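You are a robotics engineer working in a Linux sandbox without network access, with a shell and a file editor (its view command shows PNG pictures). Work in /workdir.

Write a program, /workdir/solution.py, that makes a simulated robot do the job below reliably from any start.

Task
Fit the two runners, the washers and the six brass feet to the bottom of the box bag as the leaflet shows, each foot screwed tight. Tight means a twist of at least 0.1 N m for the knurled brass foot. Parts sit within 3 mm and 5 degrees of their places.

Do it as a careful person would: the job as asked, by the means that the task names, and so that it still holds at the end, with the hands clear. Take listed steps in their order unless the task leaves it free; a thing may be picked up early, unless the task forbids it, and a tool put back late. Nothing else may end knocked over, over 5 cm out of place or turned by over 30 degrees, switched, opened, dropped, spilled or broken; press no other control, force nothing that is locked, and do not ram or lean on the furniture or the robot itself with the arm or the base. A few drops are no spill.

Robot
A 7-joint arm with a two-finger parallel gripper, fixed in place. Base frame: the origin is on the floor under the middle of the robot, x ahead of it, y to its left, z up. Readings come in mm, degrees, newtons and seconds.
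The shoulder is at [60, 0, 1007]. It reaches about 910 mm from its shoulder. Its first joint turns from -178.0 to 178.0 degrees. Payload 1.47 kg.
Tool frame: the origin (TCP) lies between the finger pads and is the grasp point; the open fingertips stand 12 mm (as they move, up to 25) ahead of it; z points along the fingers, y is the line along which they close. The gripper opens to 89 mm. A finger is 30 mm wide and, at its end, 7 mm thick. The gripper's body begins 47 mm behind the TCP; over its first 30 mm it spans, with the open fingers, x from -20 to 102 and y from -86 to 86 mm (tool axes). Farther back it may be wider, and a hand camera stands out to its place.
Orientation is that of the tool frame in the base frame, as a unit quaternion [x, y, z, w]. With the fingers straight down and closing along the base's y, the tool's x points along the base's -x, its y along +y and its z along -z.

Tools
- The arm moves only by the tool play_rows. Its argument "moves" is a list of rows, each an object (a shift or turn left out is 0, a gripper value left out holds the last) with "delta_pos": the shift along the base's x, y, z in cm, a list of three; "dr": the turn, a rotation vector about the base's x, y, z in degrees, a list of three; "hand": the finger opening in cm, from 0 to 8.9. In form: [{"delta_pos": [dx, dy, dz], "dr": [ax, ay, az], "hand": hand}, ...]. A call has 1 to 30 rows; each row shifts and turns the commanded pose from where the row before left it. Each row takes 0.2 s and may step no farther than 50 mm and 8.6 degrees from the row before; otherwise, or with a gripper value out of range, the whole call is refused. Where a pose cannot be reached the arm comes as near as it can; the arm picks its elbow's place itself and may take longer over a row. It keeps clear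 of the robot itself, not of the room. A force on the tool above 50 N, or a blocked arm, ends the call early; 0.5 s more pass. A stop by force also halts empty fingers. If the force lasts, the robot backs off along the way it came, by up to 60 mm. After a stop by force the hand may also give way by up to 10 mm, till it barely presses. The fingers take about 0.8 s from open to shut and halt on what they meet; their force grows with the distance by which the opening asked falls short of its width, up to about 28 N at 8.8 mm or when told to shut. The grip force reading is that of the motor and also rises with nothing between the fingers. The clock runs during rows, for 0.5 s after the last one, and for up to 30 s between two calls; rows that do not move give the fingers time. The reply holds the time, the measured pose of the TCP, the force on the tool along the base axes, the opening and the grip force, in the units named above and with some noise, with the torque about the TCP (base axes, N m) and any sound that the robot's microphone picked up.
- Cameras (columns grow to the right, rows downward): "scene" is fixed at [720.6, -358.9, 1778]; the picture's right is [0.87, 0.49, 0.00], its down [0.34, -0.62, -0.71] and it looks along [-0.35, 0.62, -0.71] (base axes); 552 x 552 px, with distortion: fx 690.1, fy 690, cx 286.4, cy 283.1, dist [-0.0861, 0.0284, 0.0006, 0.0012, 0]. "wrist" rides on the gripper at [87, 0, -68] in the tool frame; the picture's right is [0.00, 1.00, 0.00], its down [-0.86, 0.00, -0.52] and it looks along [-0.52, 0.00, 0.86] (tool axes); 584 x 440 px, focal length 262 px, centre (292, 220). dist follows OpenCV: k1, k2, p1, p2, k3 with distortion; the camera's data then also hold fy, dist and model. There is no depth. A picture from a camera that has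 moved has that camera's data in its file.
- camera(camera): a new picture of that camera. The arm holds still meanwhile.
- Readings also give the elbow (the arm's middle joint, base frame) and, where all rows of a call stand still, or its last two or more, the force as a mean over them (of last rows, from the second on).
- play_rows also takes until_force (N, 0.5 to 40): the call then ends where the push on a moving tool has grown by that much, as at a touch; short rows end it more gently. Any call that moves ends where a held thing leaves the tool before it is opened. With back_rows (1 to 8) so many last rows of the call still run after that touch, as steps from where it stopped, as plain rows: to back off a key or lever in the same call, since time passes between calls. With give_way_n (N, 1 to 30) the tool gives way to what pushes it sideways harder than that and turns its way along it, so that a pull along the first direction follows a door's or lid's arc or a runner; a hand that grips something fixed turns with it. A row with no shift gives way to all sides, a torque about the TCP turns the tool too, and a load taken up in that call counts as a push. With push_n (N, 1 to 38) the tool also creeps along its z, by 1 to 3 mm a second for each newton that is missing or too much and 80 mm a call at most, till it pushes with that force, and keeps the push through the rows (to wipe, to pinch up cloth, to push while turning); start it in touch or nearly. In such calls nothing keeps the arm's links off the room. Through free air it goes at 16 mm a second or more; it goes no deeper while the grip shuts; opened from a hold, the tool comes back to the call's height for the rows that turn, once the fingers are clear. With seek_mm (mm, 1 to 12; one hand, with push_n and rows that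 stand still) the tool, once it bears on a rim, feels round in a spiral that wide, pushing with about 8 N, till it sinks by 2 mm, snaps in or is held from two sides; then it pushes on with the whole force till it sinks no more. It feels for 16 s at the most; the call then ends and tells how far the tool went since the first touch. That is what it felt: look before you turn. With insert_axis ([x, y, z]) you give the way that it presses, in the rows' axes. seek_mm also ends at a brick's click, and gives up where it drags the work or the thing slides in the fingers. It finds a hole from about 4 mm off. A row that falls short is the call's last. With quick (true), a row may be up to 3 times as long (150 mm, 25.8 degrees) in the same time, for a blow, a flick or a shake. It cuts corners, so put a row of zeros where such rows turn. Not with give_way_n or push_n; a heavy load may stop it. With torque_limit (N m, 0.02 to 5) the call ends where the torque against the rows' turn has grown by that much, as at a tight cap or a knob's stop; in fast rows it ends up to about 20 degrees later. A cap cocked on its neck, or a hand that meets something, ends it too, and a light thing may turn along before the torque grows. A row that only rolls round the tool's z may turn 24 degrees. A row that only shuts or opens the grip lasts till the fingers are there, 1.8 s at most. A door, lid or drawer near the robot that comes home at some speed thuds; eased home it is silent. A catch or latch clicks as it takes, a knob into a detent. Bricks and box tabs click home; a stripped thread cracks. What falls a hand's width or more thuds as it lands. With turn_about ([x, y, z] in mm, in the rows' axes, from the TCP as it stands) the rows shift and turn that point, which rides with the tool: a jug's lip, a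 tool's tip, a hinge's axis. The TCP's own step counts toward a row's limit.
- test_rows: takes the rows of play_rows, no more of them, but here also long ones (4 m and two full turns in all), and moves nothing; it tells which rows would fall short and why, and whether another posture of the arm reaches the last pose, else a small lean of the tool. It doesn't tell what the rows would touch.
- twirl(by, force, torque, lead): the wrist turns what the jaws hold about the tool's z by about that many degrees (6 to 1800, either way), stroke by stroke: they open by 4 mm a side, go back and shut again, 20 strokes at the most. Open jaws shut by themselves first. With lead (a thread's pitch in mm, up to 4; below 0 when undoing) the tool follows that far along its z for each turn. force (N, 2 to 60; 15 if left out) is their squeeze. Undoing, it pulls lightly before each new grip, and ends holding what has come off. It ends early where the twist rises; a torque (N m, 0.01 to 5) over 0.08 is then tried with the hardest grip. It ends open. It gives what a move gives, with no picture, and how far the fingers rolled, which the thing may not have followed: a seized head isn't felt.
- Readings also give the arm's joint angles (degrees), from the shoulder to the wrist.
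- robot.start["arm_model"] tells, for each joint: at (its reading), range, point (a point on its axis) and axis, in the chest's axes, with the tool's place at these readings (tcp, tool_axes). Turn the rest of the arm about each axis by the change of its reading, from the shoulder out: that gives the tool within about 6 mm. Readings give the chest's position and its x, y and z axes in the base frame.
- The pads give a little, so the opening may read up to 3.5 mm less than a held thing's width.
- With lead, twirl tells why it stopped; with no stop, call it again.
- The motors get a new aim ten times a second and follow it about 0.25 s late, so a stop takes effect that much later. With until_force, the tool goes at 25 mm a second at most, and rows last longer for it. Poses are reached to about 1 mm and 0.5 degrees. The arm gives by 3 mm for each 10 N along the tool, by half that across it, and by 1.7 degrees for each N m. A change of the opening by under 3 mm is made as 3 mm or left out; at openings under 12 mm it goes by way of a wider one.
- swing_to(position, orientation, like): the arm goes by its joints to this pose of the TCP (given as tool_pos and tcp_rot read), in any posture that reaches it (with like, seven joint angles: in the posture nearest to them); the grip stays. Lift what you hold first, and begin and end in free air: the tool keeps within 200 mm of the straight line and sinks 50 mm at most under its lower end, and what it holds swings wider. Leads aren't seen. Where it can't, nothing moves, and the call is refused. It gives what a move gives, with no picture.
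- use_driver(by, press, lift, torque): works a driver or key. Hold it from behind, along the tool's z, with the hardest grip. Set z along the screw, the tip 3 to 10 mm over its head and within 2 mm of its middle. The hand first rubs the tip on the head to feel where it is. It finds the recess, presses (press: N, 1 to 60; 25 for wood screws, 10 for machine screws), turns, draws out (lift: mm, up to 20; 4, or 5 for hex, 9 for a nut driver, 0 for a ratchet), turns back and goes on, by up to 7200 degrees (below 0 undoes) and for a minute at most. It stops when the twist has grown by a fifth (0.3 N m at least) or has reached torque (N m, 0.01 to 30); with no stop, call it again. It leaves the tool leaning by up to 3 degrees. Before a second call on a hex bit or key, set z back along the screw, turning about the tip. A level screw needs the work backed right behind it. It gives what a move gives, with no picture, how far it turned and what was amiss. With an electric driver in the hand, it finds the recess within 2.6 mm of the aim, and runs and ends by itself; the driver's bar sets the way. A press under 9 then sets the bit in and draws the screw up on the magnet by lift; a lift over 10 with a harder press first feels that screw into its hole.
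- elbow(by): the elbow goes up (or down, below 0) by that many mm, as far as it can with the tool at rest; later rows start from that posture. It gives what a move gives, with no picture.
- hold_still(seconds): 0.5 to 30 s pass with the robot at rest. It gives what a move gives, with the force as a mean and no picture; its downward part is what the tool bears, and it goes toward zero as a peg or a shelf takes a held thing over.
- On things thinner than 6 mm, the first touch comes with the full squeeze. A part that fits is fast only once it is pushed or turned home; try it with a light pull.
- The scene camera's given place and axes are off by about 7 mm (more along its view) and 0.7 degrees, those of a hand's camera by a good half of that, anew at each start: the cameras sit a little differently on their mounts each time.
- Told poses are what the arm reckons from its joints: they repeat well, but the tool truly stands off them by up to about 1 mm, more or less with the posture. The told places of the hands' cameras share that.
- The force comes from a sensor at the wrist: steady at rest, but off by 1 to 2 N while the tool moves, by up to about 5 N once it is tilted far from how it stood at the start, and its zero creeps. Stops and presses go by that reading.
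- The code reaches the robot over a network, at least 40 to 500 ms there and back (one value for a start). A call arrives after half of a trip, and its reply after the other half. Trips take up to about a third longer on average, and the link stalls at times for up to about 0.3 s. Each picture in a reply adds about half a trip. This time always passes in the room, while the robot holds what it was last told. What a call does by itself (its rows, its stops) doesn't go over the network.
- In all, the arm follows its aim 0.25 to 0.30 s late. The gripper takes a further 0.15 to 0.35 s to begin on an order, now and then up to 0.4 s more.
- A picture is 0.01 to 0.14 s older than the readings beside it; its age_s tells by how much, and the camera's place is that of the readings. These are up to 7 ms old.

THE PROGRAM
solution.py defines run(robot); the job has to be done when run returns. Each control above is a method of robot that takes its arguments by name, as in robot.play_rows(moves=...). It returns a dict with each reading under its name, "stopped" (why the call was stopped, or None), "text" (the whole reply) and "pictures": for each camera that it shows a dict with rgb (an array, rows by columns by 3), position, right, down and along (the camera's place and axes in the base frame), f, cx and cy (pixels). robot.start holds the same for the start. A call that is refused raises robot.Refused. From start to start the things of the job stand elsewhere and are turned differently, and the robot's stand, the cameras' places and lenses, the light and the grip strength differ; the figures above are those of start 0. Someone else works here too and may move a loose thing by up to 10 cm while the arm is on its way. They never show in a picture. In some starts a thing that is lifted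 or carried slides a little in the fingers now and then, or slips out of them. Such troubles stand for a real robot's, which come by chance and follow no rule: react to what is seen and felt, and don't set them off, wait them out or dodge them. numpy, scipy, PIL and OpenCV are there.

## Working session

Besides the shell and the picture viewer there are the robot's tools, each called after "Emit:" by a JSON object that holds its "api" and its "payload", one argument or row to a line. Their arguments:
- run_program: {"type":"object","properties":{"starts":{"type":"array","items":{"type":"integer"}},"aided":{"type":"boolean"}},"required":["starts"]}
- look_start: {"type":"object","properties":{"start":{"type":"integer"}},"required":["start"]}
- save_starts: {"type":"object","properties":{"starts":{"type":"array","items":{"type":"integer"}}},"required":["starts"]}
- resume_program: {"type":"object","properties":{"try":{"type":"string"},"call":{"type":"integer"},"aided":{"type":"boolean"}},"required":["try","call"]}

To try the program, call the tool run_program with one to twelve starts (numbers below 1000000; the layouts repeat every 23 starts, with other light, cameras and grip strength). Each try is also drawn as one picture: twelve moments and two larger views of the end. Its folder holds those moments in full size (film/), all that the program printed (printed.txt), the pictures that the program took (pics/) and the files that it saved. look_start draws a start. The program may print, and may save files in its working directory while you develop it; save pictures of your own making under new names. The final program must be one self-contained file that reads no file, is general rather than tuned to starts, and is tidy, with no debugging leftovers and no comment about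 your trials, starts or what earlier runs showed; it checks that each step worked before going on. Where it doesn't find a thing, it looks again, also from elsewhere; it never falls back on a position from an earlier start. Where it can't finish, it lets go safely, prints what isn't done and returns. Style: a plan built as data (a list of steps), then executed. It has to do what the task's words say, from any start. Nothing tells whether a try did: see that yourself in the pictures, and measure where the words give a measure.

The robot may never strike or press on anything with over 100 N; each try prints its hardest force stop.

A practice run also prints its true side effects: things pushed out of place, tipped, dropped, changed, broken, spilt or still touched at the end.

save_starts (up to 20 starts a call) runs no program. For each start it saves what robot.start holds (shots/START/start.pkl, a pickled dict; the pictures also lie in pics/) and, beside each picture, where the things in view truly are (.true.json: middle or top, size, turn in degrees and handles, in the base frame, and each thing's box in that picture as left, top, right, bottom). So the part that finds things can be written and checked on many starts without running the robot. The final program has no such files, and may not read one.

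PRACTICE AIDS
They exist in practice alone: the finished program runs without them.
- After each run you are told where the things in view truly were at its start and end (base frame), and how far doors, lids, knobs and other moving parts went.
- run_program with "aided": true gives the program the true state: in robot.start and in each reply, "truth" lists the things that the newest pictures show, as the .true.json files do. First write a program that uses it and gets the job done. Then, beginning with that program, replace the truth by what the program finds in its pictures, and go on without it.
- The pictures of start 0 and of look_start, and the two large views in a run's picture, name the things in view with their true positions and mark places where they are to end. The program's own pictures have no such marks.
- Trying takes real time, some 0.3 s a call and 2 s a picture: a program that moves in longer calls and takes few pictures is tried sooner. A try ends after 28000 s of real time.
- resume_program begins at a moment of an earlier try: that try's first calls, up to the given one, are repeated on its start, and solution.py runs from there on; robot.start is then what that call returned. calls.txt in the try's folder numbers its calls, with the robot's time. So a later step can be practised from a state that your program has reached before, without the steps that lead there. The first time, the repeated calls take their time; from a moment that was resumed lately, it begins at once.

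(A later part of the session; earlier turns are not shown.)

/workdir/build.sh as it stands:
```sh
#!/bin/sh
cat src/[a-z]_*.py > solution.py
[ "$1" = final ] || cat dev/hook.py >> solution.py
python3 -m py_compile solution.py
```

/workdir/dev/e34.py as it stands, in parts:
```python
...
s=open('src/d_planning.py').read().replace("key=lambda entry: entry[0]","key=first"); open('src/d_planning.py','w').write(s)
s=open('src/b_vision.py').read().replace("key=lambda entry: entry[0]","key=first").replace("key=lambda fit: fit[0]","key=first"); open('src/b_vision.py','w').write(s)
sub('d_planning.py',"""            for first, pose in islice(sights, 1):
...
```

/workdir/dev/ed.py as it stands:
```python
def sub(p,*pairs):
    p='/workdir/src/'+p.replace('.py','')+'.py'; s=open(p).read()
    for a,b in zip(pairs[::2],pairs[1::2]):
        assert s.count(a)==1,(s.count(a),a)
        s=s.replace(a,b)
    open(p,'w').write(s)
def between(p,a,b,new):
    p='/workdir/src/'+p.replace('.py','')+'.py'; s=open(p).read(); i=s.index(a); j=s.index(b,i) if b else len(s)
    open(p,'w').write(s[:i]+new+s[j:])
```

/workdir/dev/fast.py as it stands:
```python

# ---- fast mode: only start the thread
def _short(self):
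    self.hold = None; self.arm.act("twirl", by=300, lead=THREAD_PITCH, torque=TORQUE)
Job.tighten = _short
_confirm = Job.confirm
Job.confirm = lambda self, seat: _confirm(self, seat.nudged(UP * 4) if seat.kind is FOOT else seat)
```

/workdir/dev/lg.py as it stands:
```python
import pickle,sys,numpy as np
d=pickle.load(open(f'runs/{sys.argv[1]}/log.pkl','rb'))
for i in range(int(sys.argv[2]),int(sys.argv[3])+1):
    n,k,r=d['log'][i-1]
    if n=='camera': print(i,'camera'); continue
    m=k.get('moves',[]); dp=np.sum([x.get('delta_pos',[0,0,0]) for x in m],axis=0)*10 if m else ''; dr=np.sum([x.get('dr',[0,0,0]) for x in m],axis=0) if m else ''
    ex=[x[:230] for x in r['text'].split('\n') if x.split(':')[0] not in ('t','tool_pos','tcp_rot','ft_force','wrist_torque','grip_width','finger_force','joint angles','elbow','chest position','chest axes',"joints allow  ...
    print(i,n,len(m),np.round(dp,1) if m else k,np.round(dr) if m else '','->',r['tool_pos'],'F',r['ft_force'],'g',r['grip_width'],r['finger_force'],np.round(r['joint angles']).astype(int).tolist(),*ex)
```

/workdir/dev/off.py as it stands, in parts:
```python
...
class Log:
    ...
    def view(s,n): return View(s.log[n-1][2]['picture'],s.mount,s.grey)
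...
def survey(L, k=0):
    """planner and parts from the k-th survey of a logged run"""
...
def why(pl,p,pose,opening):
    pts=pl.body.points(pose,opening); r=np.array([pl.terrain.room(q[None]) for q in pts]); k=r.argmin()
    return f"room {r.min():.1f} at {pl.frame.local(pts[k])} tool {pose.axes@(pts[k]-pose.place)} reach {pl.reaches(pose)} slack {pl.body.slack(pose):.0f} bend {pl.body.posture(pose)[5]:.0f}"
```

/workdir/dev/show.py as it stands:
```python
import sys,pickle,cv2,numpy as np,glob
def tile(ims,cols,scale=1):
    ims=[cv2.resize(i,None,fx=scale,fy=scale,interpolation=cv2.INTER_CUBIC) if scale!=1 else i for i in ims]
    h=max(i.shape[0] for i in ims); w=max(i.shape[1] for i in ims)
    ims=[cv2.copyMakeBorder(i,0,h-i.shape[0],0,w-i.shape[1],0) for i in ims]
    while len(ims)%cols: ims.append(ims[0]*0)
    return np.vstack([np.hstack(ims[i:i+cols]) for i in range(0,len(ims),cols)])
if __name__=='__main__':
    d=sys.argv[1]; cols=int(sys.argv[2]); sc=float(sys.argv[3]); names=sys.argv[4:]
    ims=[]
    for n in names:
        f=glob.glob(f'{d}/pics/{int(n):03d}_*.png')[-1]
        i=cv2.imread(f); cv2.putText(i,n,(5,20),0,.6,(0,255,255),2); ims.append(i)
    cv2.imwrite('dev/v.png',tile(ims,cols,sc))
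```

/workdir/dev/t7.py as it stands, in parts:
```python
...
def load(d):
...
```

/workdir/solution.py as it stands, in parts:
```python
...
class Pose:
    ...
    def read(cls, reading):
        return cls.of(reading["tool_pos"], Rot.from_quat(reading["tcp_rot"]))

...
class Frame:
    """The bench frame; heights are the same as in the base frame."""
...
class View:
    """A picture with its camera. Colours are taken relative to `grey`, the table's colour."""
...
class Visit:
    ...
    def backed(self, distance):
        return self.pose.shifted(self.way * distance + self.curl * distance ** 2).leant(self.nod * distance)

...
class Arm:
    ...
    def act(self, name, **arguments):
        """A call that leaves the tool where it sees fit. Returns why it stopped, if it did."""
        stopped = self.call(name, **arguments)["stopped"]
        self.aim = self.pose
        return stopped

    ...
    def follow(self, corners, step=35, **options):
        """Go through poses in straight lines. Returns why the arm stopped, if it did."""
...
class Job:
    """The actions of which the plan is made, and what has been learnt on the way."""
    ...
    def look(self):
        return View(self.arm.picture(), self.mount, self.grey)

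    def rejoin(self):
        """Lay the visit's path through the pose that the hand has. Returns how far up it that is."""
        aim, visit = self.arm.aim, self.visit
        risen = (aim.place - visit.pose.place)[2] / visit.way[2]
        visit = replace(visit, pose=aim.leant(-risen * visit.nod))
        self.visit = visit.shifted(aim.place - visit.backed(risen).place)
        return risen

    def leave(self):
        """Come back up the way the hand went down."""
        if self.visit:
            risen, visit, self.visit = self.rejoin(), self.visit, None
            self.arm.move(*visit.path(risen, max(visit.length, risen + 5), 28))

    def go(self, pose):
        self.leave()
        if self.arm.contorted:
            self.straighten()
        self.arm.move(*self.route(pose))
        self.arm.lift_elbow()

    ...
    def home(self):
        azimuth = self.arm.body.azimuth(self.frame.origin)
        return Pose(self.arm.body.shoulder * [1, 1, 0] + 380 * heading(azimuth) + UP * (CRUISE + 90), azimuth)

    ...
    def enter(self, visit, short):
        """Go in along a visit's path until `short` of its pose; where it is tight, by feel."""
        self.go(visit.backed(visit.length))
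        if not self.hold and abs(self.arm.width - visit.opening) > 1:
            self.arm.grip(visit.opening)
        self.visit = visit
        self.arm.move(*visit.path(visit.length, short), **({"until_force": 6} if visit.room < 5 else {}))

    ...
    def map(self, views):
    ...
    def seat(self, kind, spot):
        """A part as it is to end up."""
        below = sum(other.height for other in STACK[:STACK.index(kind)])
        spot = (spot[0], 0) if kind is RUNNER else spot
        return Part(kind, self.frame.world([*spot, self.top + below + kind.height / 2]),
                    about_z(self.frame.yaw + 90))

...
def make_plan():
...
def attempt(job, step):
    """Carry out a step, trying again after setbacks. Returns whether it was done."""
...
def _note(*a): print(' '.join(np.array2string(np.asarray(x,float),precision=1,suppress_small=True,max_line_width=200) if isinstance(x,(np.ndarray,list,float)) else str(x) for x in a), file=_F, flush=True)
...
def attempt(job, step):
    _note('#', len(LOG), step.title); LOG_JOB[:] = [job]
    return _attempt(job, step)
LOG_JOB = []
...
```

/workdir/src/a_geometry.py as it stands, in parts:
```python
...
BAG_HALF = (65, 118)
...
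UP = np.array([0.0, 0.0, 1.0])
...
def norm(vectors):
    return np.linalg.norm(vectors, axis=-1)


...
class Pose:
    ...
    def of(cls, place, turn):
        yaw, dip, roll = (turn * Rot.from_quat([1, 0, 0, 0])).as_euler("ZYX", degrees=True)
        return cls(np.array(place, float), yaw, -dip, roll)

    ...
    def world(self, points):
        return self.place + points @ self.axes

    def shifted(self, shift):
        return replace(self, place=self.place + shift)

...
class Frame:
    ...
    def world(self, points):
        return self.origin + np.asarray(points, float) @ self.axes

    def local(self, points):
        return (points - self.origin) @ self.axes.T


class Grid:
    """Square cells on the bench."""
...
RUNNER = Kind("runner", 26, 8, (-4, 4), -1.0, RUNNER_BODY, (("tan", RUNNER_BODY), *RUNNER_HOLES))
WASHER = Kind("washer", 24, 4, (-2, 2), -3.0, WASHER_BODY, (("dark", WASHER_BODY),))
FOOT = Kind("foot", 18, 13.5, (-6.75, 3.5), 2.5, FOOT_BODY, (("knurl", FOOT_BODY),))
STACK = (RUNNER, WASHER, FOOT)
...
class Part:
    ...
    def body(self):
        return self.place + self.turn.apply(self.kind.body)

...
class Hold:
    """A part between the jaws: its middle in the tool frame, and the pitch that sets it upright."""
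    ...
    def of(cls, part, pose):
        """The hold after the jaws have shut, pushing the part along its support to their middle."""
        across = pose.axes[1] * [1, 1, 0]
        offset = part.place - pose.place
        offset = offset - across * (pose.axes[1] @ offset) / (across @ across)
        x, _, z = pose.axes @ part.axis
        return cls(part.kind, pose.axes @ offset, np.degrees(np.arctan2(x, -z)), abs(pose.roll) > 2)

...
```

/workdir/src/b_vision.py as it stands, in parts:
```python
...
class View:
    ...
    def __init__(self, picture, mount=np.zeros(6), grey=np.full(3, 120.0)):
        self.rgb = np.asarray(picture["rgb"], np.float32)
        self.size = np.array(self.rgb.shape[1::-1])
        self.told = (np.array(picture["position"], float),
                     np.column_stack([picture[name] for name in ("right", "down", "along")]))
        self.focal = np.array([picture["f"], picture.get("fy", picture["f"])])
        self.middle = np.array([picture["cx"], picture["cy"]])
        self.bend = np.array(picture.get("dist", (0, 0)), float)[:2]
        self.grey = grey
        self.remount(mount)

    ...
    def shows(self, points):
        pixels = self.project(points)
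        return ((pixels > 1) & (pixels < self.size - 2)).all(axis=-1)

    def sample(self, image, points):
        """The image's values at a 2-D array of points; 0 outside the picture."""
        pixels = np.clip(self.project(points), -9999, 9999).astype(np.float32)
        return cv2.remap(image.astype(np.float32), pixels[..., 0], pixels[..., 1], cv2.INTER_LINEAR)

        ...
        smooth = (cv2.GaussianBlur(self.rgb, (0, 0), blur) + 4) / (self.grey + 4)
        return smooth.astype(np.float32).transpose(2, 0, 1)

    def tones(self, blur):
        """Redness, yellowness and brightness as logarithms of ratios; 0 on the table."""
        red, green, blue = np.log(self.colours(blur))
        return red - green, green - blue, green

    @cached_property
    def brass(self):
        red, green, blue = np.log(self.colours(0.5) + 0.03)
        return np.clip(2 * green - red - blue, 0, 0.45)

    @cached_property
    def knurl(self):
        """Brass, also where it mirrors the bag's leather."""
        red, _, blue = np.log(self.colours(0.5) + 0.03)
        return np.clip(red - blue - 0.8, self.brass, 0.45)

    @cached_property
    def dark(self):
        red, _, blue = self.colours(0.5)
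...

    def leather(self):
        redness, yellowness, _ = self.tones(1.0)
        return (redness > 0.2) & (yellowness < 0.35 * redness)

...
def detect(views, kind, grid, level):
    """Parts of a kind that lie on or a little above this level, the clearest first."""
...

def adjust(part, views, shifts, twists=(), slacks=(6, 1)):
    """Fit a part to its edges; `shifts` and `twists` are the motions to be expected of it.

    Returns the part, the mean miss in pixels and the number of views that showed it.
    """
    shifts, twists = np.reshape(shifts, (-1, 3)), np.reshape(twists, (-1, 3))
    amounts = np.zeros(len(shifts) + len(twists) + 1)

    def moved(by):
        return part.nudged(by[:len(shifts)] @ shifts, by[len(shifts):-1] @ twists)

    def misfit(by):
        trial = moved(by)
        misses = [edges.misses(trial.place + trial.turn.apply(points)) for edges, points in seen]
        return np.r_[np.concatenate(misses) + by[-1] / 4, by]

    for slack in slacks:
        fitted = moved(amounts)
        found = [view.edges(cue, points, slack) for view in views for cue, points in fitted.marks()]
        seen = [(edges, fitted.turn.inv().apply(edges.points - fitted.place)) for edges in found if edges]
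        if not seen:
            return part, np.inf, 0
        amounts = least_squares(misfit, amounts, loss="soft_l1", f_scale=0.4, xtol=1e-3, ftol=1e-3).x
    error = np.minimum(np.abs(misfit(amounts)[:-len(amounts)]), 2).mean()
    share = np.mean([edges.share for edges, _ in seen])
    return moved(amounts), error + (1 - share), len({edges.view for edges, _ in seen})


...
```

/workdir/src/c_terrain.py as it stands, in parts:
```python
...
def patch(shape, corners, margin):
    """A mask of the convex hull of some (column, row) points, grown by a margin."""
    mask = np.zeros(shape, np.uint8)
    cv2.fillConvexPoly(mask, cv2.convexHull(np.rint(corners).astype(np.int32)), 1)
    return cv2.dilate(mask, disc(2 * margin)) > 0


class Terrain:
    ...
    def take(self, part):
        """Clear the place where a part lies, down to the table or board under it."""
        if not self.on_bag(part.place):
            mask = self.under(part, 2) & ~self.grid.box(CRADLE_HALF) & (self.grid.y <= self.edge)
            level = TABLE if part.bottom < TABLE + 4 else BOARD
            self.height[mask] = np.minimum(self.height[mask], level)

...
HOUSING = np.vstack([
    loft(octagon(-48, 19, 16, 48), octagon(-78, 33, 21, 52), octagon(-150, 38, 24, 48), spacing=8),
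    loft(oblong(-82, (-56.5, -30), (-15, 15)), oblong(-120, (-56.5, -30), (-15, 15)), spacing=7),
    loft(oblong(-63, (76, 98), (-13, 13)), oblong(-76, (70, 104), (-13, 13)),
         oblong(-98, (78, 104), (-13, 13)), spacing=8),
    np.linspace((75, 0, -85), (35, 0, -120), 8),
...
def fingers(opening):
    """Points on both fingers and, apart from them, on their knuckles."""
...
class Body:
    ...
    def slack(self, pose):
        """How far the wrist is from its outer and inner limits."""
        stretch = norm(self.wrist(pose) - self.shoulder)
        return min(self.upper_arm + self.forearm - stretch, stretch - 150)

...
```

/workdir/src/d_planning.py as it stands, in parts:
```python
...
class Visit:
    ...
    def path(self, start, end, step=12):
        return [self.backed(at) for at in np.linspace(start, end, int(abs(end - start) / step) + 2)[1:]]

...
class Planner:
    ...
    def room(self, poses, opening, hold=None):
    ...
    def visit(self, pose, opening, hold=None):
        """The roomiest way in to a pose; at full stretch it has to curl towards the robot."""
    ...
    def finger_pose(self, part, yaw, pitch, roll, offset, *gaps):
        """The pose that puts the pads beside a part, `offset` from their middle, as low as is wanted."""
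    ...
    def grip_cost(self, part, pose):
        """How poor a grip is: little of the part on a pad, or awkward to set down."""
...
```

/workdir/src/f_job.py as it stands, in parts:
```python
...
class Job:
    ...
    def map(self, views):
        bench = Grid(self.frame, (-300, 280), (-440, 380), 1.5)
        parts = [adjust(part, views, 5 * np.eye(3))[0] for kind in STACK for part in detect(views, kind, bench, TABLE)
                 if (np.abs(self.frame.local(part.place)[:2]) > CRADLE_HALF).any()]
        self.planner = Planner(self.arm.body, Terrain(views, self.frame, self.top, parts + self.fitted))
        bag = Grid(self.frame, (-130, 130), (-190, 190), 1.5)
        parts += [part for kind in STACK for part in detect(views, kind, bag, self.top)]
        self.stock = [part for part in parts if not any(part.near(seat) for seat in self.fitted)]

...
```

View /workdir/dev/v.png

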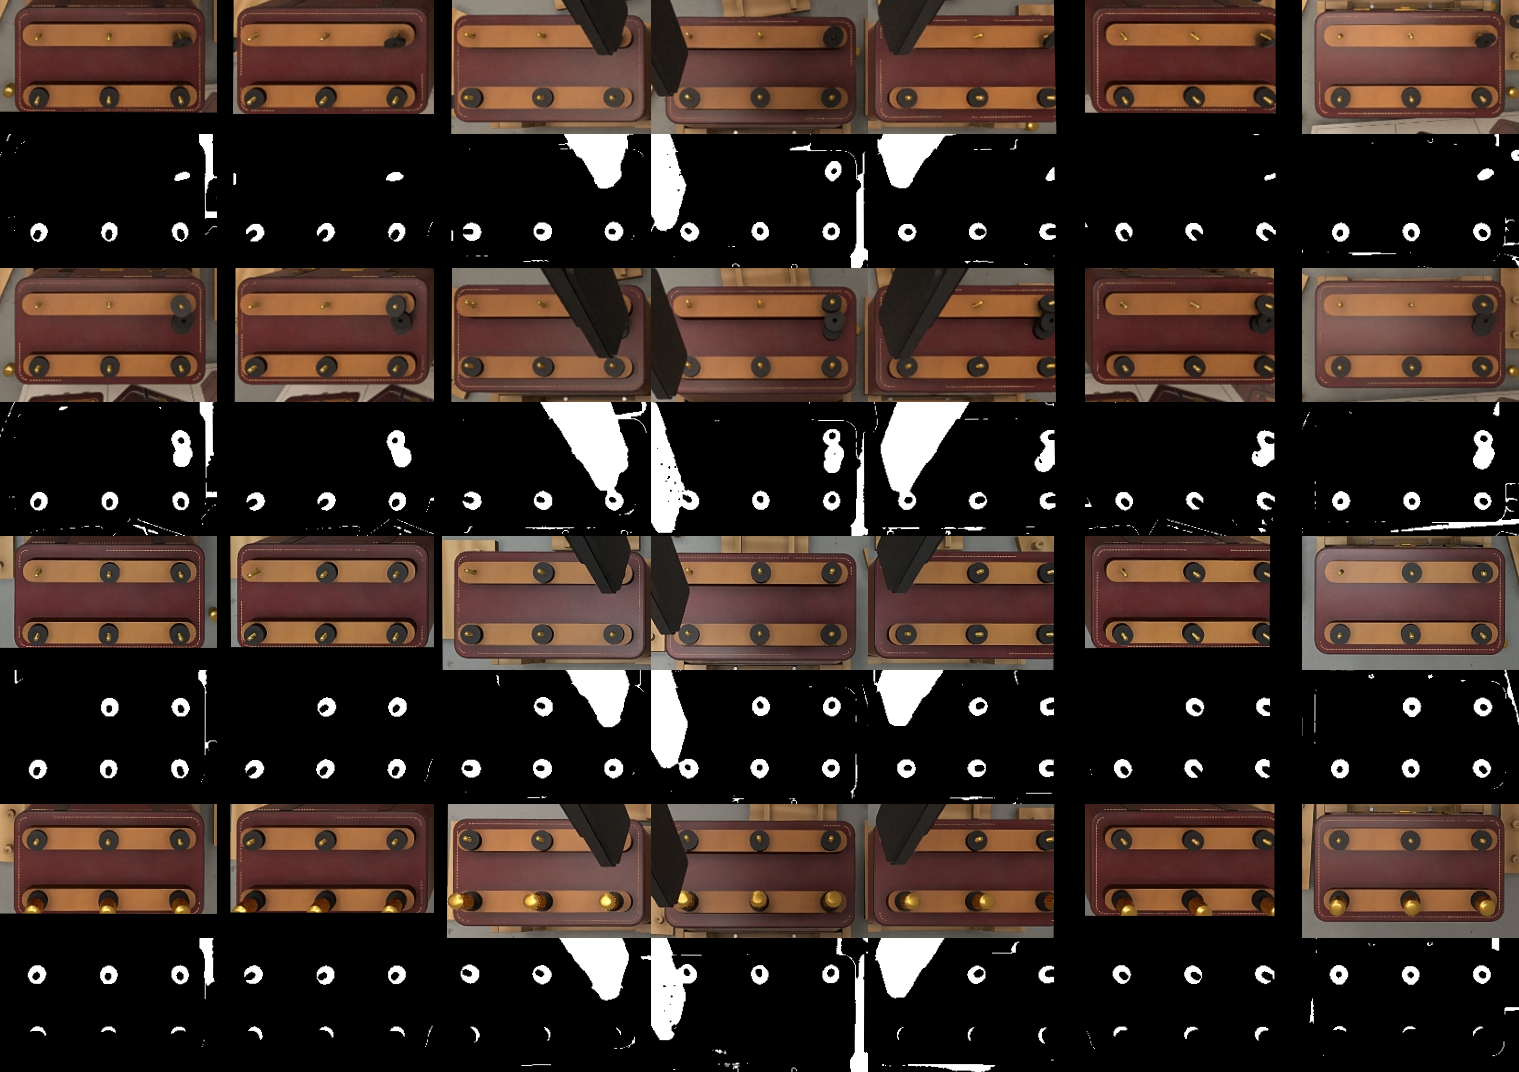

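```bash
cd /workdir; python3 - <<'E'
import sys; sys.path.insert(0,'dev')
from ed import *
sub('b_vision','''def adjust(part, views,''','''def stray_washers(views, frame, top, fitted):
    """Roughly where loose washers are on the bag, however they lie: it is black there in most views."""
    grid = Grid(frame, *[(4 - half, half - 4) for half in BAG_HALF], 1.5)
    points = grid.points + UP * (top + 9)
    votes = sum(view.sample(view.black, points) for view in views)
    black = votes > 0.65 * np.maximum(sum(view.shows(points) for view in views), 3)
    for part in fitted:
        black &= (part.kind is RUNNER) | (norm((points - part.place)[..., :2]) > 15)
    labels, count = ndimage.label(ndimage.binary_opening(black, np.ones((2, 2))))
    patches = [points[labels == label + 1] for label in range(count)]
    return [Part(WASHER, patch.mean(axis=0) - 2 * UP) for patch in patches if len(patch) >= 15]


def adjust(part, views,''',
'''    def leather(self):''','''    @cached_property
    def black(self):
        redness, yellowness, light = self.tones(0.8)
        return (redness < 0.17) & (yellowness < 0.25) & (light < -0.35)

    def leather(self):''')
sub('f_job','''        parts += [part for kind in STACK for part in detect(views, kind, bag, self.top)]
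''','''        parts += [part for kind in (RUNNER, FOOT) for part in detect(views, kind, bag, self.top)]
        parts += stray_washers(views, self.frame, self.top, self.fitted)
''')
E
cat > dev/t49.py <<'E'
import sys,re; sys.path.insert(0,'dev')
from off import *
tot=0
for f in sorted(glob.glob(sys.argv[1]+'/trace.txt')):
    name=f.split('/')[1]; L=Log(name); done=[]; k=0
    for l in L.trace:
        m=re.match(r'# \d+ put on the (\w+) (\w+) washer',l)
        if l.startswith('#'):
            if k and cur: done.append(cur)
            cur=Part(WASHER,L.frame.world([dict(far=37,near=-37)[m.group(1)],dict(left=85,middle=0,right=-85)[m.group(2)],873])) if m else None
        if l.startswith('    map '):
            n=int(l.split()[1]); cams=[i+1 for i,(nm,a,r) in enumerate(L.log[:n]) if nm=='camera']; cams=cams[-7:] if k else cams[-11:-4]; k+=1; tot+=1
            S=stray_washers([L.view(i) for i in cams],L.frame,L.top,done)
            T=[(L.frame.local(np.array(o['centre'])).round(),o['tilt']) for o in L.log[cams[-1]-1][2].get('truth',[]) if 'washer' in o['name'] and o['centre'][2]>850 and all(norm(o['centre']-d.place)>4 for d in done)]
            if S or T: print(name,n,[L.frame.local(p.place).round() for p in S],T)
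print(tot)
E
python3 dev/t49.py 'runs/029*' > dev/o1.txt & python3 dev/t49.py 'runs/02[27]*' > dev/o2.txt; wait; cut -c1-230 dev/o1.txt dev/o2.txt
```

```text
029_start13 195 [array([-30.,  88., 870.])] [(array([-33.,  87., 880.]), 46)]
029_start13 244 [array([-16.,  88., 870.])] [(array([-19.,  88., 872.]), 15), (array([-10.,  88., 865.]), 0)]
029_start13 291 [array([-13.,  89., 870.])] [(array([-17.,  89., 872.]), 14), (array([ -9.,  89., 865.]), 0)]
029_start13 312 [array([-14.,  89., 870.])] [(array([-17.,  89., 872.]), 14), (array([ -9.,  89., 865.]), 0)]
029_start13 333 [array([-14.,  89., 870.])] [(array([-17.,  89., 872.]), 14), (array([ -9.,  89., 865.]), 0)]
029_start13 356 [array([-14.,  88., 870.])] [(array([-17.,  89., 872.]), 14), (array([ -9.,  89., 865.]), 0)]
029_start13 374 [array([-14.,  89., 870.])] [(array([-17.,  89., 872.]), 14), (array([ -9.,  89., 865.]), 0)]
029_start13 396 [array([-14.,  89., 870.])] [(array([-17.,  89., 872.]), 14), (array([ -9.,  89., 865.]), 0)]
29
022_start17 173 [array([ 43.,   3., 870.])] [(array([ 39.,   1., 880.]), 45)]
77
```

```bash
cd /workdir; cat dev/probe_head.py; cat dev/probe_foot.py | head -40; sed -n 1,3p runs/029_start16/calls.txt; sed -n 245,249p runs/029_start16/calls.txt | cut -c1-150
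```

```text
import numpy as np
from scipy.spatial.transform import Rotation as Rot
def show(tag, r):
    T=[(o['centre'],o['yaw'],o['tilt']) for o in r.get('truth',[]) if 'foot' in o['name'] and np.linalg.norm(np.array(o['centre'])-r['tool_pos'])<50]
    ex=[x[:150] for x in r['text'].split('\n') if x.split(':')[0] not in ('t','tool_pos','tcp_rot','ft_force','wrist_torque','grip_width','finger_force','joint angles','elbow','chest position','chest axes',"joints allow a turn about the tool's z of")]
    print(tag, r['t'], r['tool_pos'], 'F', r['ft_force'], 'T', r['wrist_torque'], 'g', r['grip_width'], 'J7', r['joint angles'][6], 'z', np.round(Rot.from_quat(r['tcp_rot']).apply([0,0,57.3])[:2],1), T, ex)
    return r

# ---- probe: fetch only chosen feet
def _run(robot):
    job = Job(robot); attempt(job, Step("bearings", Job.get_bearings)); arm = job.arm
    if PROBE_REACH:
        p = Pose(job.frame.world([60, -200, 900]), job.frame.yaw); job.go(p)
        out = unit((p.place - arm.body.shoulder) * [1, 1, 0])
        while arm.body.slack(p) > 8: p = p.shifted(out)
        for k in range(8):
            arm.follow([p]); _note('reach slack', arm.body.slack(p), 'miss', norm(arm.pose.place - p.place), 'tilt', arm.pose.pitch, arm.pose.roll, np.array(arm.reading['joint angles']), arm.reading['t'], arm.reading['stopped']); p = p.shifted(2 * out)
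        job.go(job.home())
    choose = Job.choose
    def only(self, kind):
        choose(self, kind); parts = [p for p in self.stock if p.kind is kind]
        return min(parts, key=lambda p: -1 if self.planner.terrain.on_bag(p.place) else min(norm(self.frame.local(p.place)[:2] - t) for t in TARGETS))
    Job.choose = only
    attempt(job, Step("fetch", Job.fetch, (FOOT,)))
1 1.4 s play_rows
2 1.4 s camera
3 1.5 s camera
245 447.0 s play_rows
246 448.7 s play_rows
247 451.1 s play_rows
248 454.3 s play_rows
249 455.9 s play_rows
```

```bash
cd /workdir; cat > dev/mkresume.py <<'E'
# usage: mkresume.py RUN CALL "step title" NSTEPS "python run before the steps"
import sys,pickle,base64,zlib,cv2,numpy as np
sys.path.insert(0,'dev')
run,call,title,count=sys.argv[1],int(sys.argv[2]),sys.argv[3],int(sys.argv[4]); extra=sys.argv[5] if len(sys.argv)>5 else 'pass'
d=pickle.load(open(f'runs/{run}/log.pkl','rb')); tr=open(f'runs/{run}/trace.txt').read().split('\n')
maps=[int(l.split()[1]) for l in tr if l.startswith('    map ') and int(l.split()[1])<=call]
cams=[i for i,(nm,a,r) in enumerate(d['log'][:maps[-1]]) if nm=='camera']; cams=cams[-7:] if len(maps)>1 else cams[-11:-4]
st=pickle.load(open(f"shots/{int(run.split('start')[1])%23}/start.pkl",'rb'))
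blob=dict(mount=d['mount'],grey=d['grey'],top=d['top'],frame=d['frame'],pics=[d['log'][i][2]['picture'] for i in cams],st={k:st[k] for k in('arm_model','chest position','chest axes')})
open('solution.py','a').write(f'''
import base64, zlib
_D = pickle.loads(zlib.decompress(base64.b64decode({base64.b64encode(zlib.compress(pickle.dumps(blob)))!r})))
def _run(robot):
    for k, v in _D['st'].items(): robot.start.setdefault(k, v)
    job = Job(robot); job.mount, job.grey, job.top, job.frame = _D['mount'], _D['grey'], _D['top'], Frame(*_D['frame'])
    plan = make_plan(); k = [i for i, s in enumerate(plan) if {title!r} in s.title][0]
    job.fitted = [job.seat(*s.arguments) for s in plan[1:k]]
    job.map([View(p, job.mount, job.grey) for p in _D['pics']]); job.stock = None; job.surveys = 1; LOG_JOB[:] = [job]
    {extra}
    for step in plan[k:k + {count}]:
        print(step.title, attempt(job, step))
''')
E
./build.sh; cat dev/fast.py >> solution.py; python3 dev/mkresume.py 029_start16 247 "near right washer" 1 "job.hold = Hold(WASHER, np.array([0, 0, 19.9]), 0)"
```

```text
(no output)
```

Emit:
{"api": "resume_program", "payload": {
  "try": "029_start16",
  "call": 247,
  "aided": true
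}}

```text
start 16: the program ran to its end; ended at 538 s after 50 calls; force stops 0; side effects: none; picture: runs/030_start16/film.png
truly, at the start (base frame, mm): tan leather runner middle [136.0, 384.0, 759.0], turned -45.0 degrees; tan leather runner middle [176.0, 424.0, 759.0], turned -45.0 degrees; black washer middle [45.0, 571.0, 758.0], turned -30.0 degrees; black washer middle [75.0, 623.0, 758.0], turned -30.0 degrees; black washer middle [105.0, 675.0, 758.0], turned -30.0 degrees; black washer middle [332.0, 303.0, 758.0], turned -45.0 degrees; black washer middle [374.0, 346.0, 758.0], turned -45.0 degrees; black washer middle [416.0, 388.0, 758.0], turned -45.0 degrees; knurled brass foot middle [217.0, 711.0, 747.0], turned -106.0 degrees; knurled brass foot middle [24.0, 481.0, 747.0], turned -1.0 degrees; knurled brass foot middle [199.0, 800.0, 747.0], turned 57.0 degrees; knurled brass foot middle [89.0, 373.0, 747.0], turned 154.0 degrees; knurled brass foot middle [402.0, 232.0, 747.0], turned 152.0 degrees; knurled brass foot middle [257.0, 288.0, 747.0], turned 20.0 degrees
truly, at the end (base frame, mm): tan leather runner middle [294.0, 542.0, 867.0], turned -45.0 degrees; tan leather runner middle [242.0, 489.0, 867.0], turned -45.0 degrees; black washer middle [242.0, 490.0, 873.0], turned -41.0 degrees; black washer middle [234.0, 602.0, 873.0], turned -41.0 degrees; black washer middle [302.0, 430.0, 873.0], turned -52.0 degrees; black washer middle [355.0, 482.0, 873.0], turned -31.0 degrees; black washer middle [182.0, 550.0, 873.0], turned 3.0 degrees; black washer middle [294.0, 542.0, 873.0], turned -30.0 degrees; knurled brass foot middle [217.0, 711.0, 747.0], turned -106.0 degrees; knurled brass foot middle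 [24.0, 481.0, 747.0], turned -1.0 degrees; knurled brass foot middle [199.0, 800.0, 747.0], turned 57.0 degrees; knurled brass foot middle [89.0, 373.0, 747.0], turned 154.0 degrees; knurled brass foot middle [402.0, 232.0, 747.0], turned 152.0 degrees; knurled brass foot middle [257.0, 288.0, 747.0], turned 20.0 degrees; upturned box bag middle [266.0, 514.0, 816.0], turned -45.0 degrees; fittings board middle [393.0, 327.0, 751.0], turned -45.0 degrees
put on the near right washer: the washer has slid in the jaws
put on the near right washer True
```

```bash
cd /workdir; cut -c1-200 runs/030_start16/trace.txt; python3 dev/t33.py 2>&1 | head -3; cat dev/t33.py; ls -d runs/*start5
```

```text
    map 0 [0, 1, 6] edge 328. top 863. [ 1.6 -1.6 -2.8 -0.1  0.2 -0. ]
# 0 put on the near right washer
    3 sight_hold washer shift [0. 0. 0.] tilt 0.4 err inf true-est [-0.2 -0.7 39.9] tilt 1
  !! 3 the washer has slid in the jaws
    depth washer -22.0 lean 0.0
    rest [  0.  -42.5 868.5] yaw 0 p 0 o 36 room 8 tilt 0
  7 play_rows t469 [297.5 485.8 885.9] F [0.3 0.7 0.8] g 20. J [56. 18.  8. -3. 54. 21.] None []
  14 elbow t480 [  89.8  366.6 1059.4] F [0.  0.2 1.7] g 88.8 J [ 80. -40.  14. -17.  55.  56.] None []
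  17 elbow t484 [ -44.9  502.1 1059.6] F [0.  0.1 1.2] g 88.8 J [ 84.  -4.  27. -30.  61.  80.] None []
  28 elbow t498 [ 209.3  403.1 1059.4] F [0.  0.6 1.4] g 88.8 J [ 55. -31.  18.  -7.  42.  32.] None []
    map 28 [0, 1, 6] edge 328. top 863. [ 1.6 -1.6 -2.8 -0.1  0.2 -0. ]
    33 locate washer [298.1 480.9 870. ] shift [ 2.   0.2 -5.3] tilt 0 true-est [-0.1 -0.1  0.3] tilt 0
    grasp [ -1.4 -47.3 864.7] yaw 0 p 0 r 0 o 36 room 7 slack 170 [ 0.   0.  24.2] lean -0
    36 last_look washer shift [-0.  0.  0.] tilt 0.0 err 0.50 true-est [-0.1 -0.1  0.3] tilt 0
  37 play_rows t517 [300.5 480.7 889.5] F [0.2 0.5 0.8] g 36.3 J [52. 18. 13. -5. 54. 22.] None []
    42 sight_hold washer shift [-0.1  0.2 -0.2] tilt 3.7 err 0.44 true-est [-0.1  0.6  0.6] tilt 0
    42 bag_shift stud shift [-0.3  0.5  0. ] tilt 0.0 err 0.39 
  44 play_rows t530 [301.3 430.  897.5] F [0.4 0.4 1.6] g 21.8 J [47.  9. 14. -3. 53.  3.] stopped in row 22: the force on the tool changed by as much  []
  45 play_rows t533 [301.2 430.  897.4] F [0.3 0.2 3.6] g 21.8 J [47.  9. 14. -3. 52.  3.] None []
    46 sight_hold washer shift [-0.2 -0.1  0.1] tilt 3.7 err 0.65 true-est [0.  0.  0.7] tilt 0
    depth washer 12.2 lean 0.4
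    49 confirm washer shift [0.7 0.5 0. ] tilt 0.0 err 0.23 true-est [-0.3  0.2  0. ] tilt 0
real 95 calls 50 t 538.1 {'play_rows': 79, 'camera': 6, 'elbow': 1}
Traceback (most recent call last):
  File "/workdir/dev/t33.py", line 3, in <module>
    L=Log(sys.argv[1]); pl,PP,V=survey(L,0); xy=eval(sys.argv[2]); p=min(PP,key=lambda p:norm(pl.frame.local(p.place)[:2]-xy)); p=replace(p,place=pl.frame.world([*xy,746.75]))
exec(open('dev/off.py').read())
from scipy.optimize import differential_evolution as de
L=Log(sys.argv[1]); pl,PP,V=survey(L,0); xy=eval(sys.argv[2]); p=min(PP,key=lambda p:norm(pl.frame.local(p.place)[:2]-xy)); p=replace(p,place=pl.frame.world([*xy,746.75]))
pl.terrain.take(p); body=pl.body
def f(o,show=False):
    pose=pl.finger_pose(p,pl.frame.yaw+o[0],*o[1:]); op=round(18+o[4]+o[5]); sl=body.slack(pose)
    r=min(pl.room([pose],op),pl.room([pose],18,Hold.of(p,pose))+2); g=pl.grip_cost(p,pose)
    if show: print(np.round(o,1),why(pl,p,pose,op),f'grip {g:.1f} visit {pl.visit(pose,op).room:.1f}',flush=True)
    return -min(r,sl-1)+(0 if g<np.inf else 8+0.2*abs(o[2]))
for lo,hi in ((0,90),(-90,0),(90,180),(-180,-90)):
    r=de(f,[(lo,hi),(-30,50),(-20,20),(-12,12),(3,35),(3,35)],maxiter=60,popsize=12,seed=1,polish=False,tol=0.001); f(r.x,True)
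runs/022_start5
```

```bash
cd /workdir; python3 - <<'E'
import sys; sys.path.insert(0,'dev')
from off import *
L=Log('022_start5'); pl,PP,V=survey(L,0)
print(L.frame.origin,L.frame.yaw,'shoulder',L.frame.local(pl.body.shoulder))
for p in PP: print(p.kind.name,L.frame.local(p.place))
print([l for l in L.trace if 'locate foot' in l][-3:])
n=[int(l.split()[0]) for l in L.trace if 'locate foot' in l][-1]
cams=[i+1 for i,(nm,a,r) in enumerate(L.log[:n]) if nm=='camera'][-2:]
cv2.imwrite('dev/v.png',tile([V[3].rgb[...,::-1].astype(np.uint8),V[2].rgb[...,::-1].astype(np.uint8)]+[L.view(c).rgb[...,::-1].astype(np.uint8) for c in cams],2))
E
cat dev/t32.py | head -20
```

```text
[373.9 551.1   0. ] 45.06865473757332 shoulder [-611.7 -166.9 1007. ]
runner [-180.7  -24.3  758.8]
runner [-124.9  -28.5  759. ]
washer [ -17.7 -189.4  757.2]
washer [-101.5  175.9  757.3]
washer [  42.1 -185.4  757.5]
washer [-41.7 181.7 757.9]
washer [ -77.7 -193.4  757.3]
washer [ 17.8 187.6 757.2]
foot [-135.6 -284.1  747.7]
foot [-166.1 -169.5  747.2]
foot [108.7  79.2 746.8]
foot [ 138.  -177.1  747.1]
foot [-199.3  171.3  746.4]
foot [-15.8 298.8 746.9]
['    443 locate foot [394.7 684.1 746.6] shift [-0.1  0.2  0.8] tilt 0 true-est [-0.6 -0.3 -0.4] tilt 0', '    467 locate foot [394.9 684.1 746.7] shift [-0.4 -0.   0.1] tilt 0 true-est [-0.5 -0.1  0.2] tilt 0', '    491 locate foot [394.6 683.8 746.7] shift [-0.   0.6  0.5] tilt 0 true-est [-0.6 -0.3 -0.1] tilt 0']
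exec(open('dev/off.py').read())
L=Log(sys.argv[1]); pl,PP,V=survey(L,0); xy=eval(sys.argv[2]); p=min(PP,key=lambda p:norm(pl.frame.local(p.place)[:2]-xy)); p=replace(p,place=pl.frame.world([*xy,746.75]))
ter=pl.terrain; ter.take(p)
i,j=ter.grid.cells(p.place); np.set_printoptions(linewidth=250)
print('   y ',ter.grid.y[0,j-30:j+31:4].astype(int))
for a in range(i+45,i-22,-4): print(f'{ter.grid.x[a,0]:5.0f}',(ter.height[a,j-30:j+31:4]-740).astype(int))
for o in eval(sys.argv[3]):
    pose=pl.finger_pose(p,pl.frame.yaw+o[0],*o[1:]); op=18+o[4]+o[5]
    print(o,why(pl,p,pose,op),f'grip {pl.grip_cost(p,pose):.1f} visit {pl.visit(pose,op).room:.1f} shut {pl.room([pose],18,Hold.of(p,pose)):.1f}')
```

View /workdir/dev/v.png

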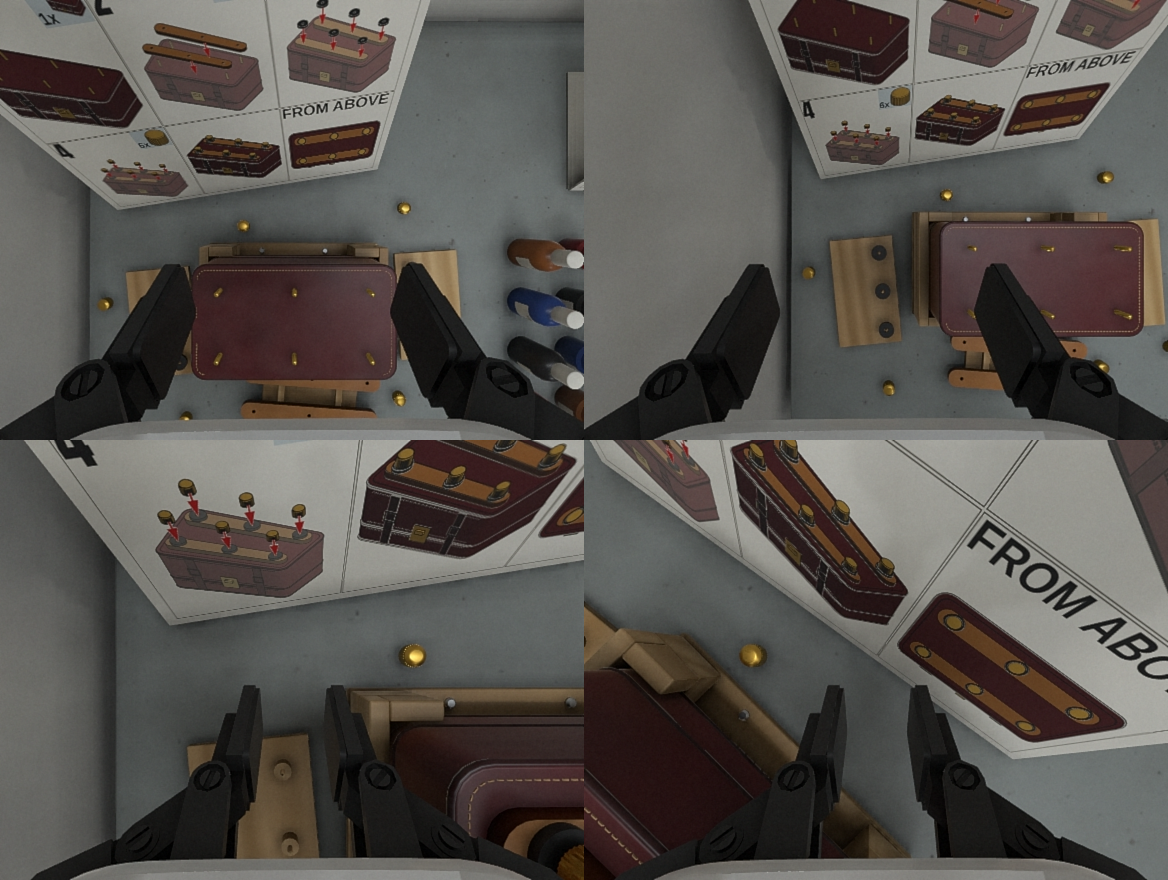

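```bash
cd /workdir; python3 -c "
import json,glob
for f in glob.glob('shots/5/pics/*scene*.true.json'):
    d=json.load(open(f)); d=d if isinstance(d,list) else list(d.values())[0]
    for o in d:
        if any(k in o['name'] for k in('bag','cradle','leaf')): print(o)
"; python3 dev/t32.py 022_start5 "(108.7,79.2)" "[]"
cat > dev/t50.py <<'E'
exec(open('dev/off.py').read())
from scipy.optimize import differential_evolution as de
L=Log('022_start5'); pl,PP,V=survey(L,0); xy=(108.7,79.2); p=min(PP,key=lambda p:norm(pl.frame.local(p.place)[:2]-xy)); p=replace(p,place=pl.frame.world([*xy,746.75]))
pl.terrain.take(p); body=pl.body
def f(o,show=False):
    if 18+o[4]+o[5]>89: return 50
    pose=pl.finger_pose(p,pl.frame.yaw+o[0],*o[1:6]).shifted(UP*o[6]); op=round(18+o[4]+o[5]); sl=body.slack(pose)
    r=min(pl.room([pose],op),pl.room([pose],18,Hold.of(p,pose))+2); g=pl.grip_cost(p,pose)
    if show: print(np.round(o,1),why(pl,p,pose,op),f'grip {g:.1f} visit {pl.visit(pose,op).room:.1f}',flush=True)
    return -min(r,sl)+(0 if g<np.inf else 8+0.2*abs(o[2]))
for lo,hi in eval(sys.argv[1]):
    r=de(f,[(lo,hi),(-30,56),(-30,30),(-13,13),(2,68),(2,68),(0,4)],maxiter=90,popsize=14,seed=1,polish=False,tol=0.001); f(r.x,True)
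E
python3 dev/t50.py "[(0,45),(45,100),(100,160)]" > dev/o1.txt & python3 dev/t50.py "[(-45,0),(-100,-45),(-160,-100)]" > dev/o2.txt; wait; cat dev/o1.txt dev/o2.txt
```

```text
   y  [ 20  28  36  44  52  60  68  76  84  92 100 108 116 124 132 140]
  198 [40 40 40 48 48 48 48 56 56 56 64 64 64 64 72 72]
  190 [24 24 32 32 32 32 40 40 40 48 48 48 48 56 56 56]
  182 [ 8 16 16 16 16 24 24 24 32 32 32 32 40 40 40 40]
  174 [ 0  0  0  0  8  8  8 16 16 16 16 24 24 24 24 32]
  166 [ 0  0  0  0  0  0  0  0  0  0  8  8  8  8 16 16]
  158 [0 0 0 0 0 0 0 0 0 0 0 0 0 0 0 0]
  150 [0 0 0 0 0 0 0 0 0 0 0 0 0 0 0 0]
  142 [0 0 0 0 0 0 0 0 0 0 0 0 0 0 0 0]
  134 [0 0 0 0 0 0 0 0 0 0 0 0 0 0 0 0]
  126 [0 0 0 0 0 0 0 0 0 0 0 0 0 0 0 0]
  118 [0 0 0 0 0 0 0 0 0 0 0 0 0 0 0 0]
  110 [0 0 0 0 0 0 0 0 0 0 0 0 0 0 0 0]
  102 [0 0 0 0 0 0 0 0 0 0 0 0 0 0 0 0]
   94 [0 0 0 0 0 0 0 0 0 0 0 0 0 0 0 0]
   86 [0 0 0 0 0 8 0 0 0 0 0 0 0 0 0 0]
   78 [62 62 62 62 62 62 62 62 62 62 62 62 62 62 62  0]
   70 [62 62 62 62 62 62 62 62 62 62 62 62 62 62 62  0]
[ 43.8  13.7   2.8 -11.9   2.   33.4   0.4] room -4.7 at [ 60.3  23.  857.4] tool [ -57.4  -14.8 -103.5] reach False slack -5 bend 65 grip 27.0 visit -inf
[ 45.1  14.4   3.5 -11.9   2.2  33.1   0.1] room -4.7 at [ 78.3  95.8 800.3] tool [ -8.  -51.9 -30.3] reach False slack -5 bend 65 grip 27.0 visit -inf
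[152.4 -10.4  -8.8  11.    5.7  62.8   0.1] room -4.1 at [ 60.9  58.4 858.8] tool [  22.9  -51.  -102.9] reach False slack -4 bend 62 grip 27.0 visit -inf
[-30.9  12.2   6.5 -11.1  55.5   2.1   0.1] room -7.1 at [ 57.9  65.4 859.7] tool [ -23.    50.8 -102.9] reach False slack -7 bend 63 grip 27.0 visit -inf
[-99.8 -30.   -6.4  10.5   2.4   2.    0.1] room -14.2 at [ 68.8  57.6 798.6] tool [  9.   42.1 -31.6] reach False slack -14 bend 71 grip 22.5 visit -inf
[-119.5  -14.8   -2.9   10.9   23.2    2.     0.6] room -12.5 at [ 52.5  94.2 813.9] tool [  8.   70.3 -43.6] reach False slack -13 bend 68 grip 13.5 visit -infTraceback (most recent call last):
  File "<string>", line 5, in <module>
    for o in d:
             ^
TypeError: 'float' object is not iterable
```

```bash
cd /workdir; cat shots/5/pics/*scene*.true.json | tr -d ' \n' | sed 's/},{/\n/g' | grep -i -E "bag|cradle|leaf" | cut -c1-250
cat > dev/t50.py <<'E'
exec(open('dev/off.py').read())
from scipy.optimize import differential_evolution as de
L=Log('022_start5'); pl,PP,V=survey(L,0); xy=(108.7,79.2); p=min(PP,key=lambda p:norm(pl.frame.local(p.place)[:2]-xy)); p=replace(p,place=pl.frame.world([*xy,746.75]))
pl.terrain.take(p); body=pl.body
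def rbox(P,half,rad,top):
    q=np.abs(P[:,:2])-half+rad; d=norm(np.maximum(q,0))+np.minimum(q.max(1),0)-rad; h=P[:,2]-top
    return np.hypot(np.maximum(d,0),np.maximum(h,0))+np.minimum(np.maximum(d,h),0)
def true_room(pose,op):
    fi,kn=fingers(op); T=np.vstack([fi,kn,HOUSING]); P=pl.frame.local(pose.world(T))
    bag=rbox(P,np.array(BAG_HALF),15,863); cr=np.minimum(rbox(P-[0,105,0],np.array([83,30]),0.1,802),rbox(P,np.array([83,135]),0.1,756))
    leaf=pl.terrain.room(pose.world(T)[P[:,0]>120]) if (P[:,0]>120).any() else 30
    d=np.minimum(bag,cr); k=d.argmin(); return min(d[k],leaf),T[k],P[k],bag.min(),cr.min(),leaf
def f(o,show=False):
    if 18+o[4]+o[5]>89: return 50
    pose=pl.finger_pose(p,pl.frame.yaw+o[0],*o[1:6]).shifted(UP*o[6]); op=round(18+o[4]+o[5]); sl=body.slack(pose)
    r=true_room(pose,op); g=pl.grip_cost(p,pose); h=Hold.of(p,pose).part(pose); s=rbox(pl.frame.local(h.place)[None],np.array([83,135]),.1,802)[0]-9
    if show: print(np.round(o,1),[np.round(x,1) for x in r],f'slack {sl:.1f} grip {g:.1f} shut {s:.1f} {true_room(pose,18)[0]:.1f}',flush=True)
    return -min(r[0],sl+1,s+2,true_room(pose,18)[0])+(0 if g<np.inf else 8+0.2*abs(o[2]))
for lo,hi in eval(sys.argv[1]):
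    r=de(f,[(lo,hi),(-30,56),(-30,30),(-13,13),(2,68),(2,68),(0,4)],maxiter=120,popsize=14,seed=1,polish=False,tol=0.001); f(r.x,True)
E
python3 dev/t50.py "[(0,35),(35,100),(100,160)]" > dev/o1.txt & python3 dev/t50.py "[(-45,0),(-100,-45),(-160,-100)]" > dev/o2.txt; wait; cat dev/o1.txt dev/o2.txt | sed 's/array//g; s/np.float64//g; s/np.float32//g'
```

```text
"name":"upturnedboxbag","centre":[372.0,549.0,816.0],"size":[236.0,138.0,131.0],"yaw":-45.0,"tilt":0,"foot_top_z":[750.0,881.0],"box":[194,146,343,290]
[ 35.   11.1   0.1 -12.    8.5  53.2   0.4] [(-5.9), ([-56.5, -15. , -94.7]), ([ 59.1,  35.4, 850.9]), (-5.9), (-2.4), (13.2)] slack -6.8 grip 27.0 shut 29.5 -5.9
[ 45.   13.2  -0.7 -11.9   2.1  47.4   0.4] [(-2.3), ([-21.9, -50.8, -99.6]), ([ 61.6,  74.1, 860.7]), (-2.3), (-1.6), (5.3)] slack -3.3 grip 27.0 shut 32.7 -2.3
[149.1  -8.7 -11.6  10.7   2.6  65.2   0.4] [(-2.0), ([ 21.9, -50.8, -99.6]), ([ 63.,  57., 854.]), (-2.0), (7.2), (4.5)] slack -2.9 grip 27.0 shut 32.3 -2.0
[-39.7   7.9  12.5 -10.5  67.6   2.2   0. ] [(-3.8), ([ -56.5,   15. , -101. ]), ([ 56.1, 112.4, 857.4]), (-3.8), (5.5), (-2.6)] slack -4.6 grip 27.0 shut 37.3 -3.8
[-45.    1.4  11.3 -11.9  32.3   2.2   0.5] [(-5.7), ([-21.9,  50.8, -99.6]), ([ 58.3,  46.8, 857.3]), (-5.7), (7.3), (9.3)] slack -6.7 grip 27.0 shut 27.6 -5.7
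[-117.7   -4.7   13.3   11.3   64.6    2.     0.1] [(-9.4), ([  7. ,  79.6, -60.7]), ([ 51. , 108.5, 810.2]), (-9.4), (-8.5), (-4.3)] slack -10.4 grip 27.0 shut 44.9 -9.3
```

```bash
cd /workdir; sed -i 's/return -min(r\[0\],sl+1,s+2,true_room(pose,18)\[0\])+/return 3*max(0.6-sl,0)-min(r[0],s+2,true_room(pose,18)[0])+/; s/(2,68),(2,68),(0,4)/(3,68),(3,68),(0,4)/' dev/t50.py; python3 dev/t50.py "[(35,100)]" > dev/o1.txt & python3 dev/t50.py "[(100,164)]" > dev/o2.txt; wait; cat dev/o1.txt dev/o2.txt | sed 's/array//g; s/np.float64//g; s/np.float32//g'; grep -n "^#" runs/022_start5/trace.txt | tail -3; python3 dev/lg.py 022_start5 489 493
```

```text
[ 45.   14.   -1.5 -11.9   3.   50.    0.1] [(-3.7), ([ -56.5,  -15. , -101. ]), ([ 61.3,  24.1, 853.3]), (-3.7), (-3.2), (7.2)] slack 0.6 grip 27.0 shut 33.2 -3.7
[150.5  -9.5 -12.   10.4   3.9  67.1   0.1] [(-3.2), ([ 21.9, -50.8, -99.6]), ([ 61.8,  56.3, 853. ]), (-3.2), (6.2), (7.7)] slack 0.8 grip 27.0 shut 31.6 -3.2
147:# 346 screw on the near middle foot
157:# 366 screw on the near right foot
185:# 491 withdraw the hand
489 camera
490 play_rows 16 [200.1 -83.2   0.6] [ 0. -0. 45.] -> [495.2, 644.5, 858.6] F [0.3, 0.7, -0.1] g 29.5 0.0 [37, 56, 25, 65, -1, 37, -42] mean force: [0.44, 0.8, -0.13]
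491 camera
492 play_rows 15 [-192.4 -164.   171.4] [-30.   7. -27.] -> [303.4, 480.3, 1029.7] F [0.2, 0.4, 0.5] g 29.5 0.0 [46, 12, 19, 92, -4, 76, 3] mean force: [-0.16, -0.11, 0.6]Traceback (most recent call last):
  File "/workdir/dev/lg.py", line 4, in <module>
    n,k,r=d['log'][i-1]
          ~~~~~~~~^^^^^
IndexError: list index out of range
```

```bash
cd /workdir; cat > dev/probe5.py <<'E'

def probe(job):
    arm, pl = job.arm, job.planner
    job.stock = None
    p = Part(FOOT, job.frame.world([108.7, 79.2, 746.75])); pl.terrain.take(p)
    def bag(r): return [(o['centre'], o['yaw'], o['tilt']) for o in r.get('truth', []) if 'bag' in o['name'] or ('foot' in o['name'] and norm(o['centre'] - p.place) < 60)]
    for o in ([45, 14, -1.5, -11.9, 3, 50], [150.5, -9.5, -12, 10.4, 3.9, 67.1]):
        pose = pl.finger_pose(p, pl.frame.yaw + o[0], *o[1:]); op = round(18 + o[4] + o[5])
        v = pl.visit(pose, op); _note('visit', v.room, v.way, np.array(v.curl * 1000), pl.body.slack(pose))
        job.enter(replace(v, room=9), 70)
        at = 70
        for force in (3, 3):
            stop = arm.follow(v.path(at, 0, 2), until_force=force); at = job.rejoin(); job.visit = v
            arm.act('hold_still', seconds=0.5)
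            _note('   at', at, arm.pose.place - v.backed(at).place, np.array(arm.reading['ft_force']), np.array(arm.reading['wrist_torque']) * 1000, repr(bag(arm.reading)))
            job.look()
            if not stop: break
        job.leave(); job.go(job.home())
E
./build.sh; cat dev/probe5.py >> solution.py; python3 dev/mkresume.py 022_start5 492 "near right foot" 0 "probe(job)"
```

```text
(no output)
```

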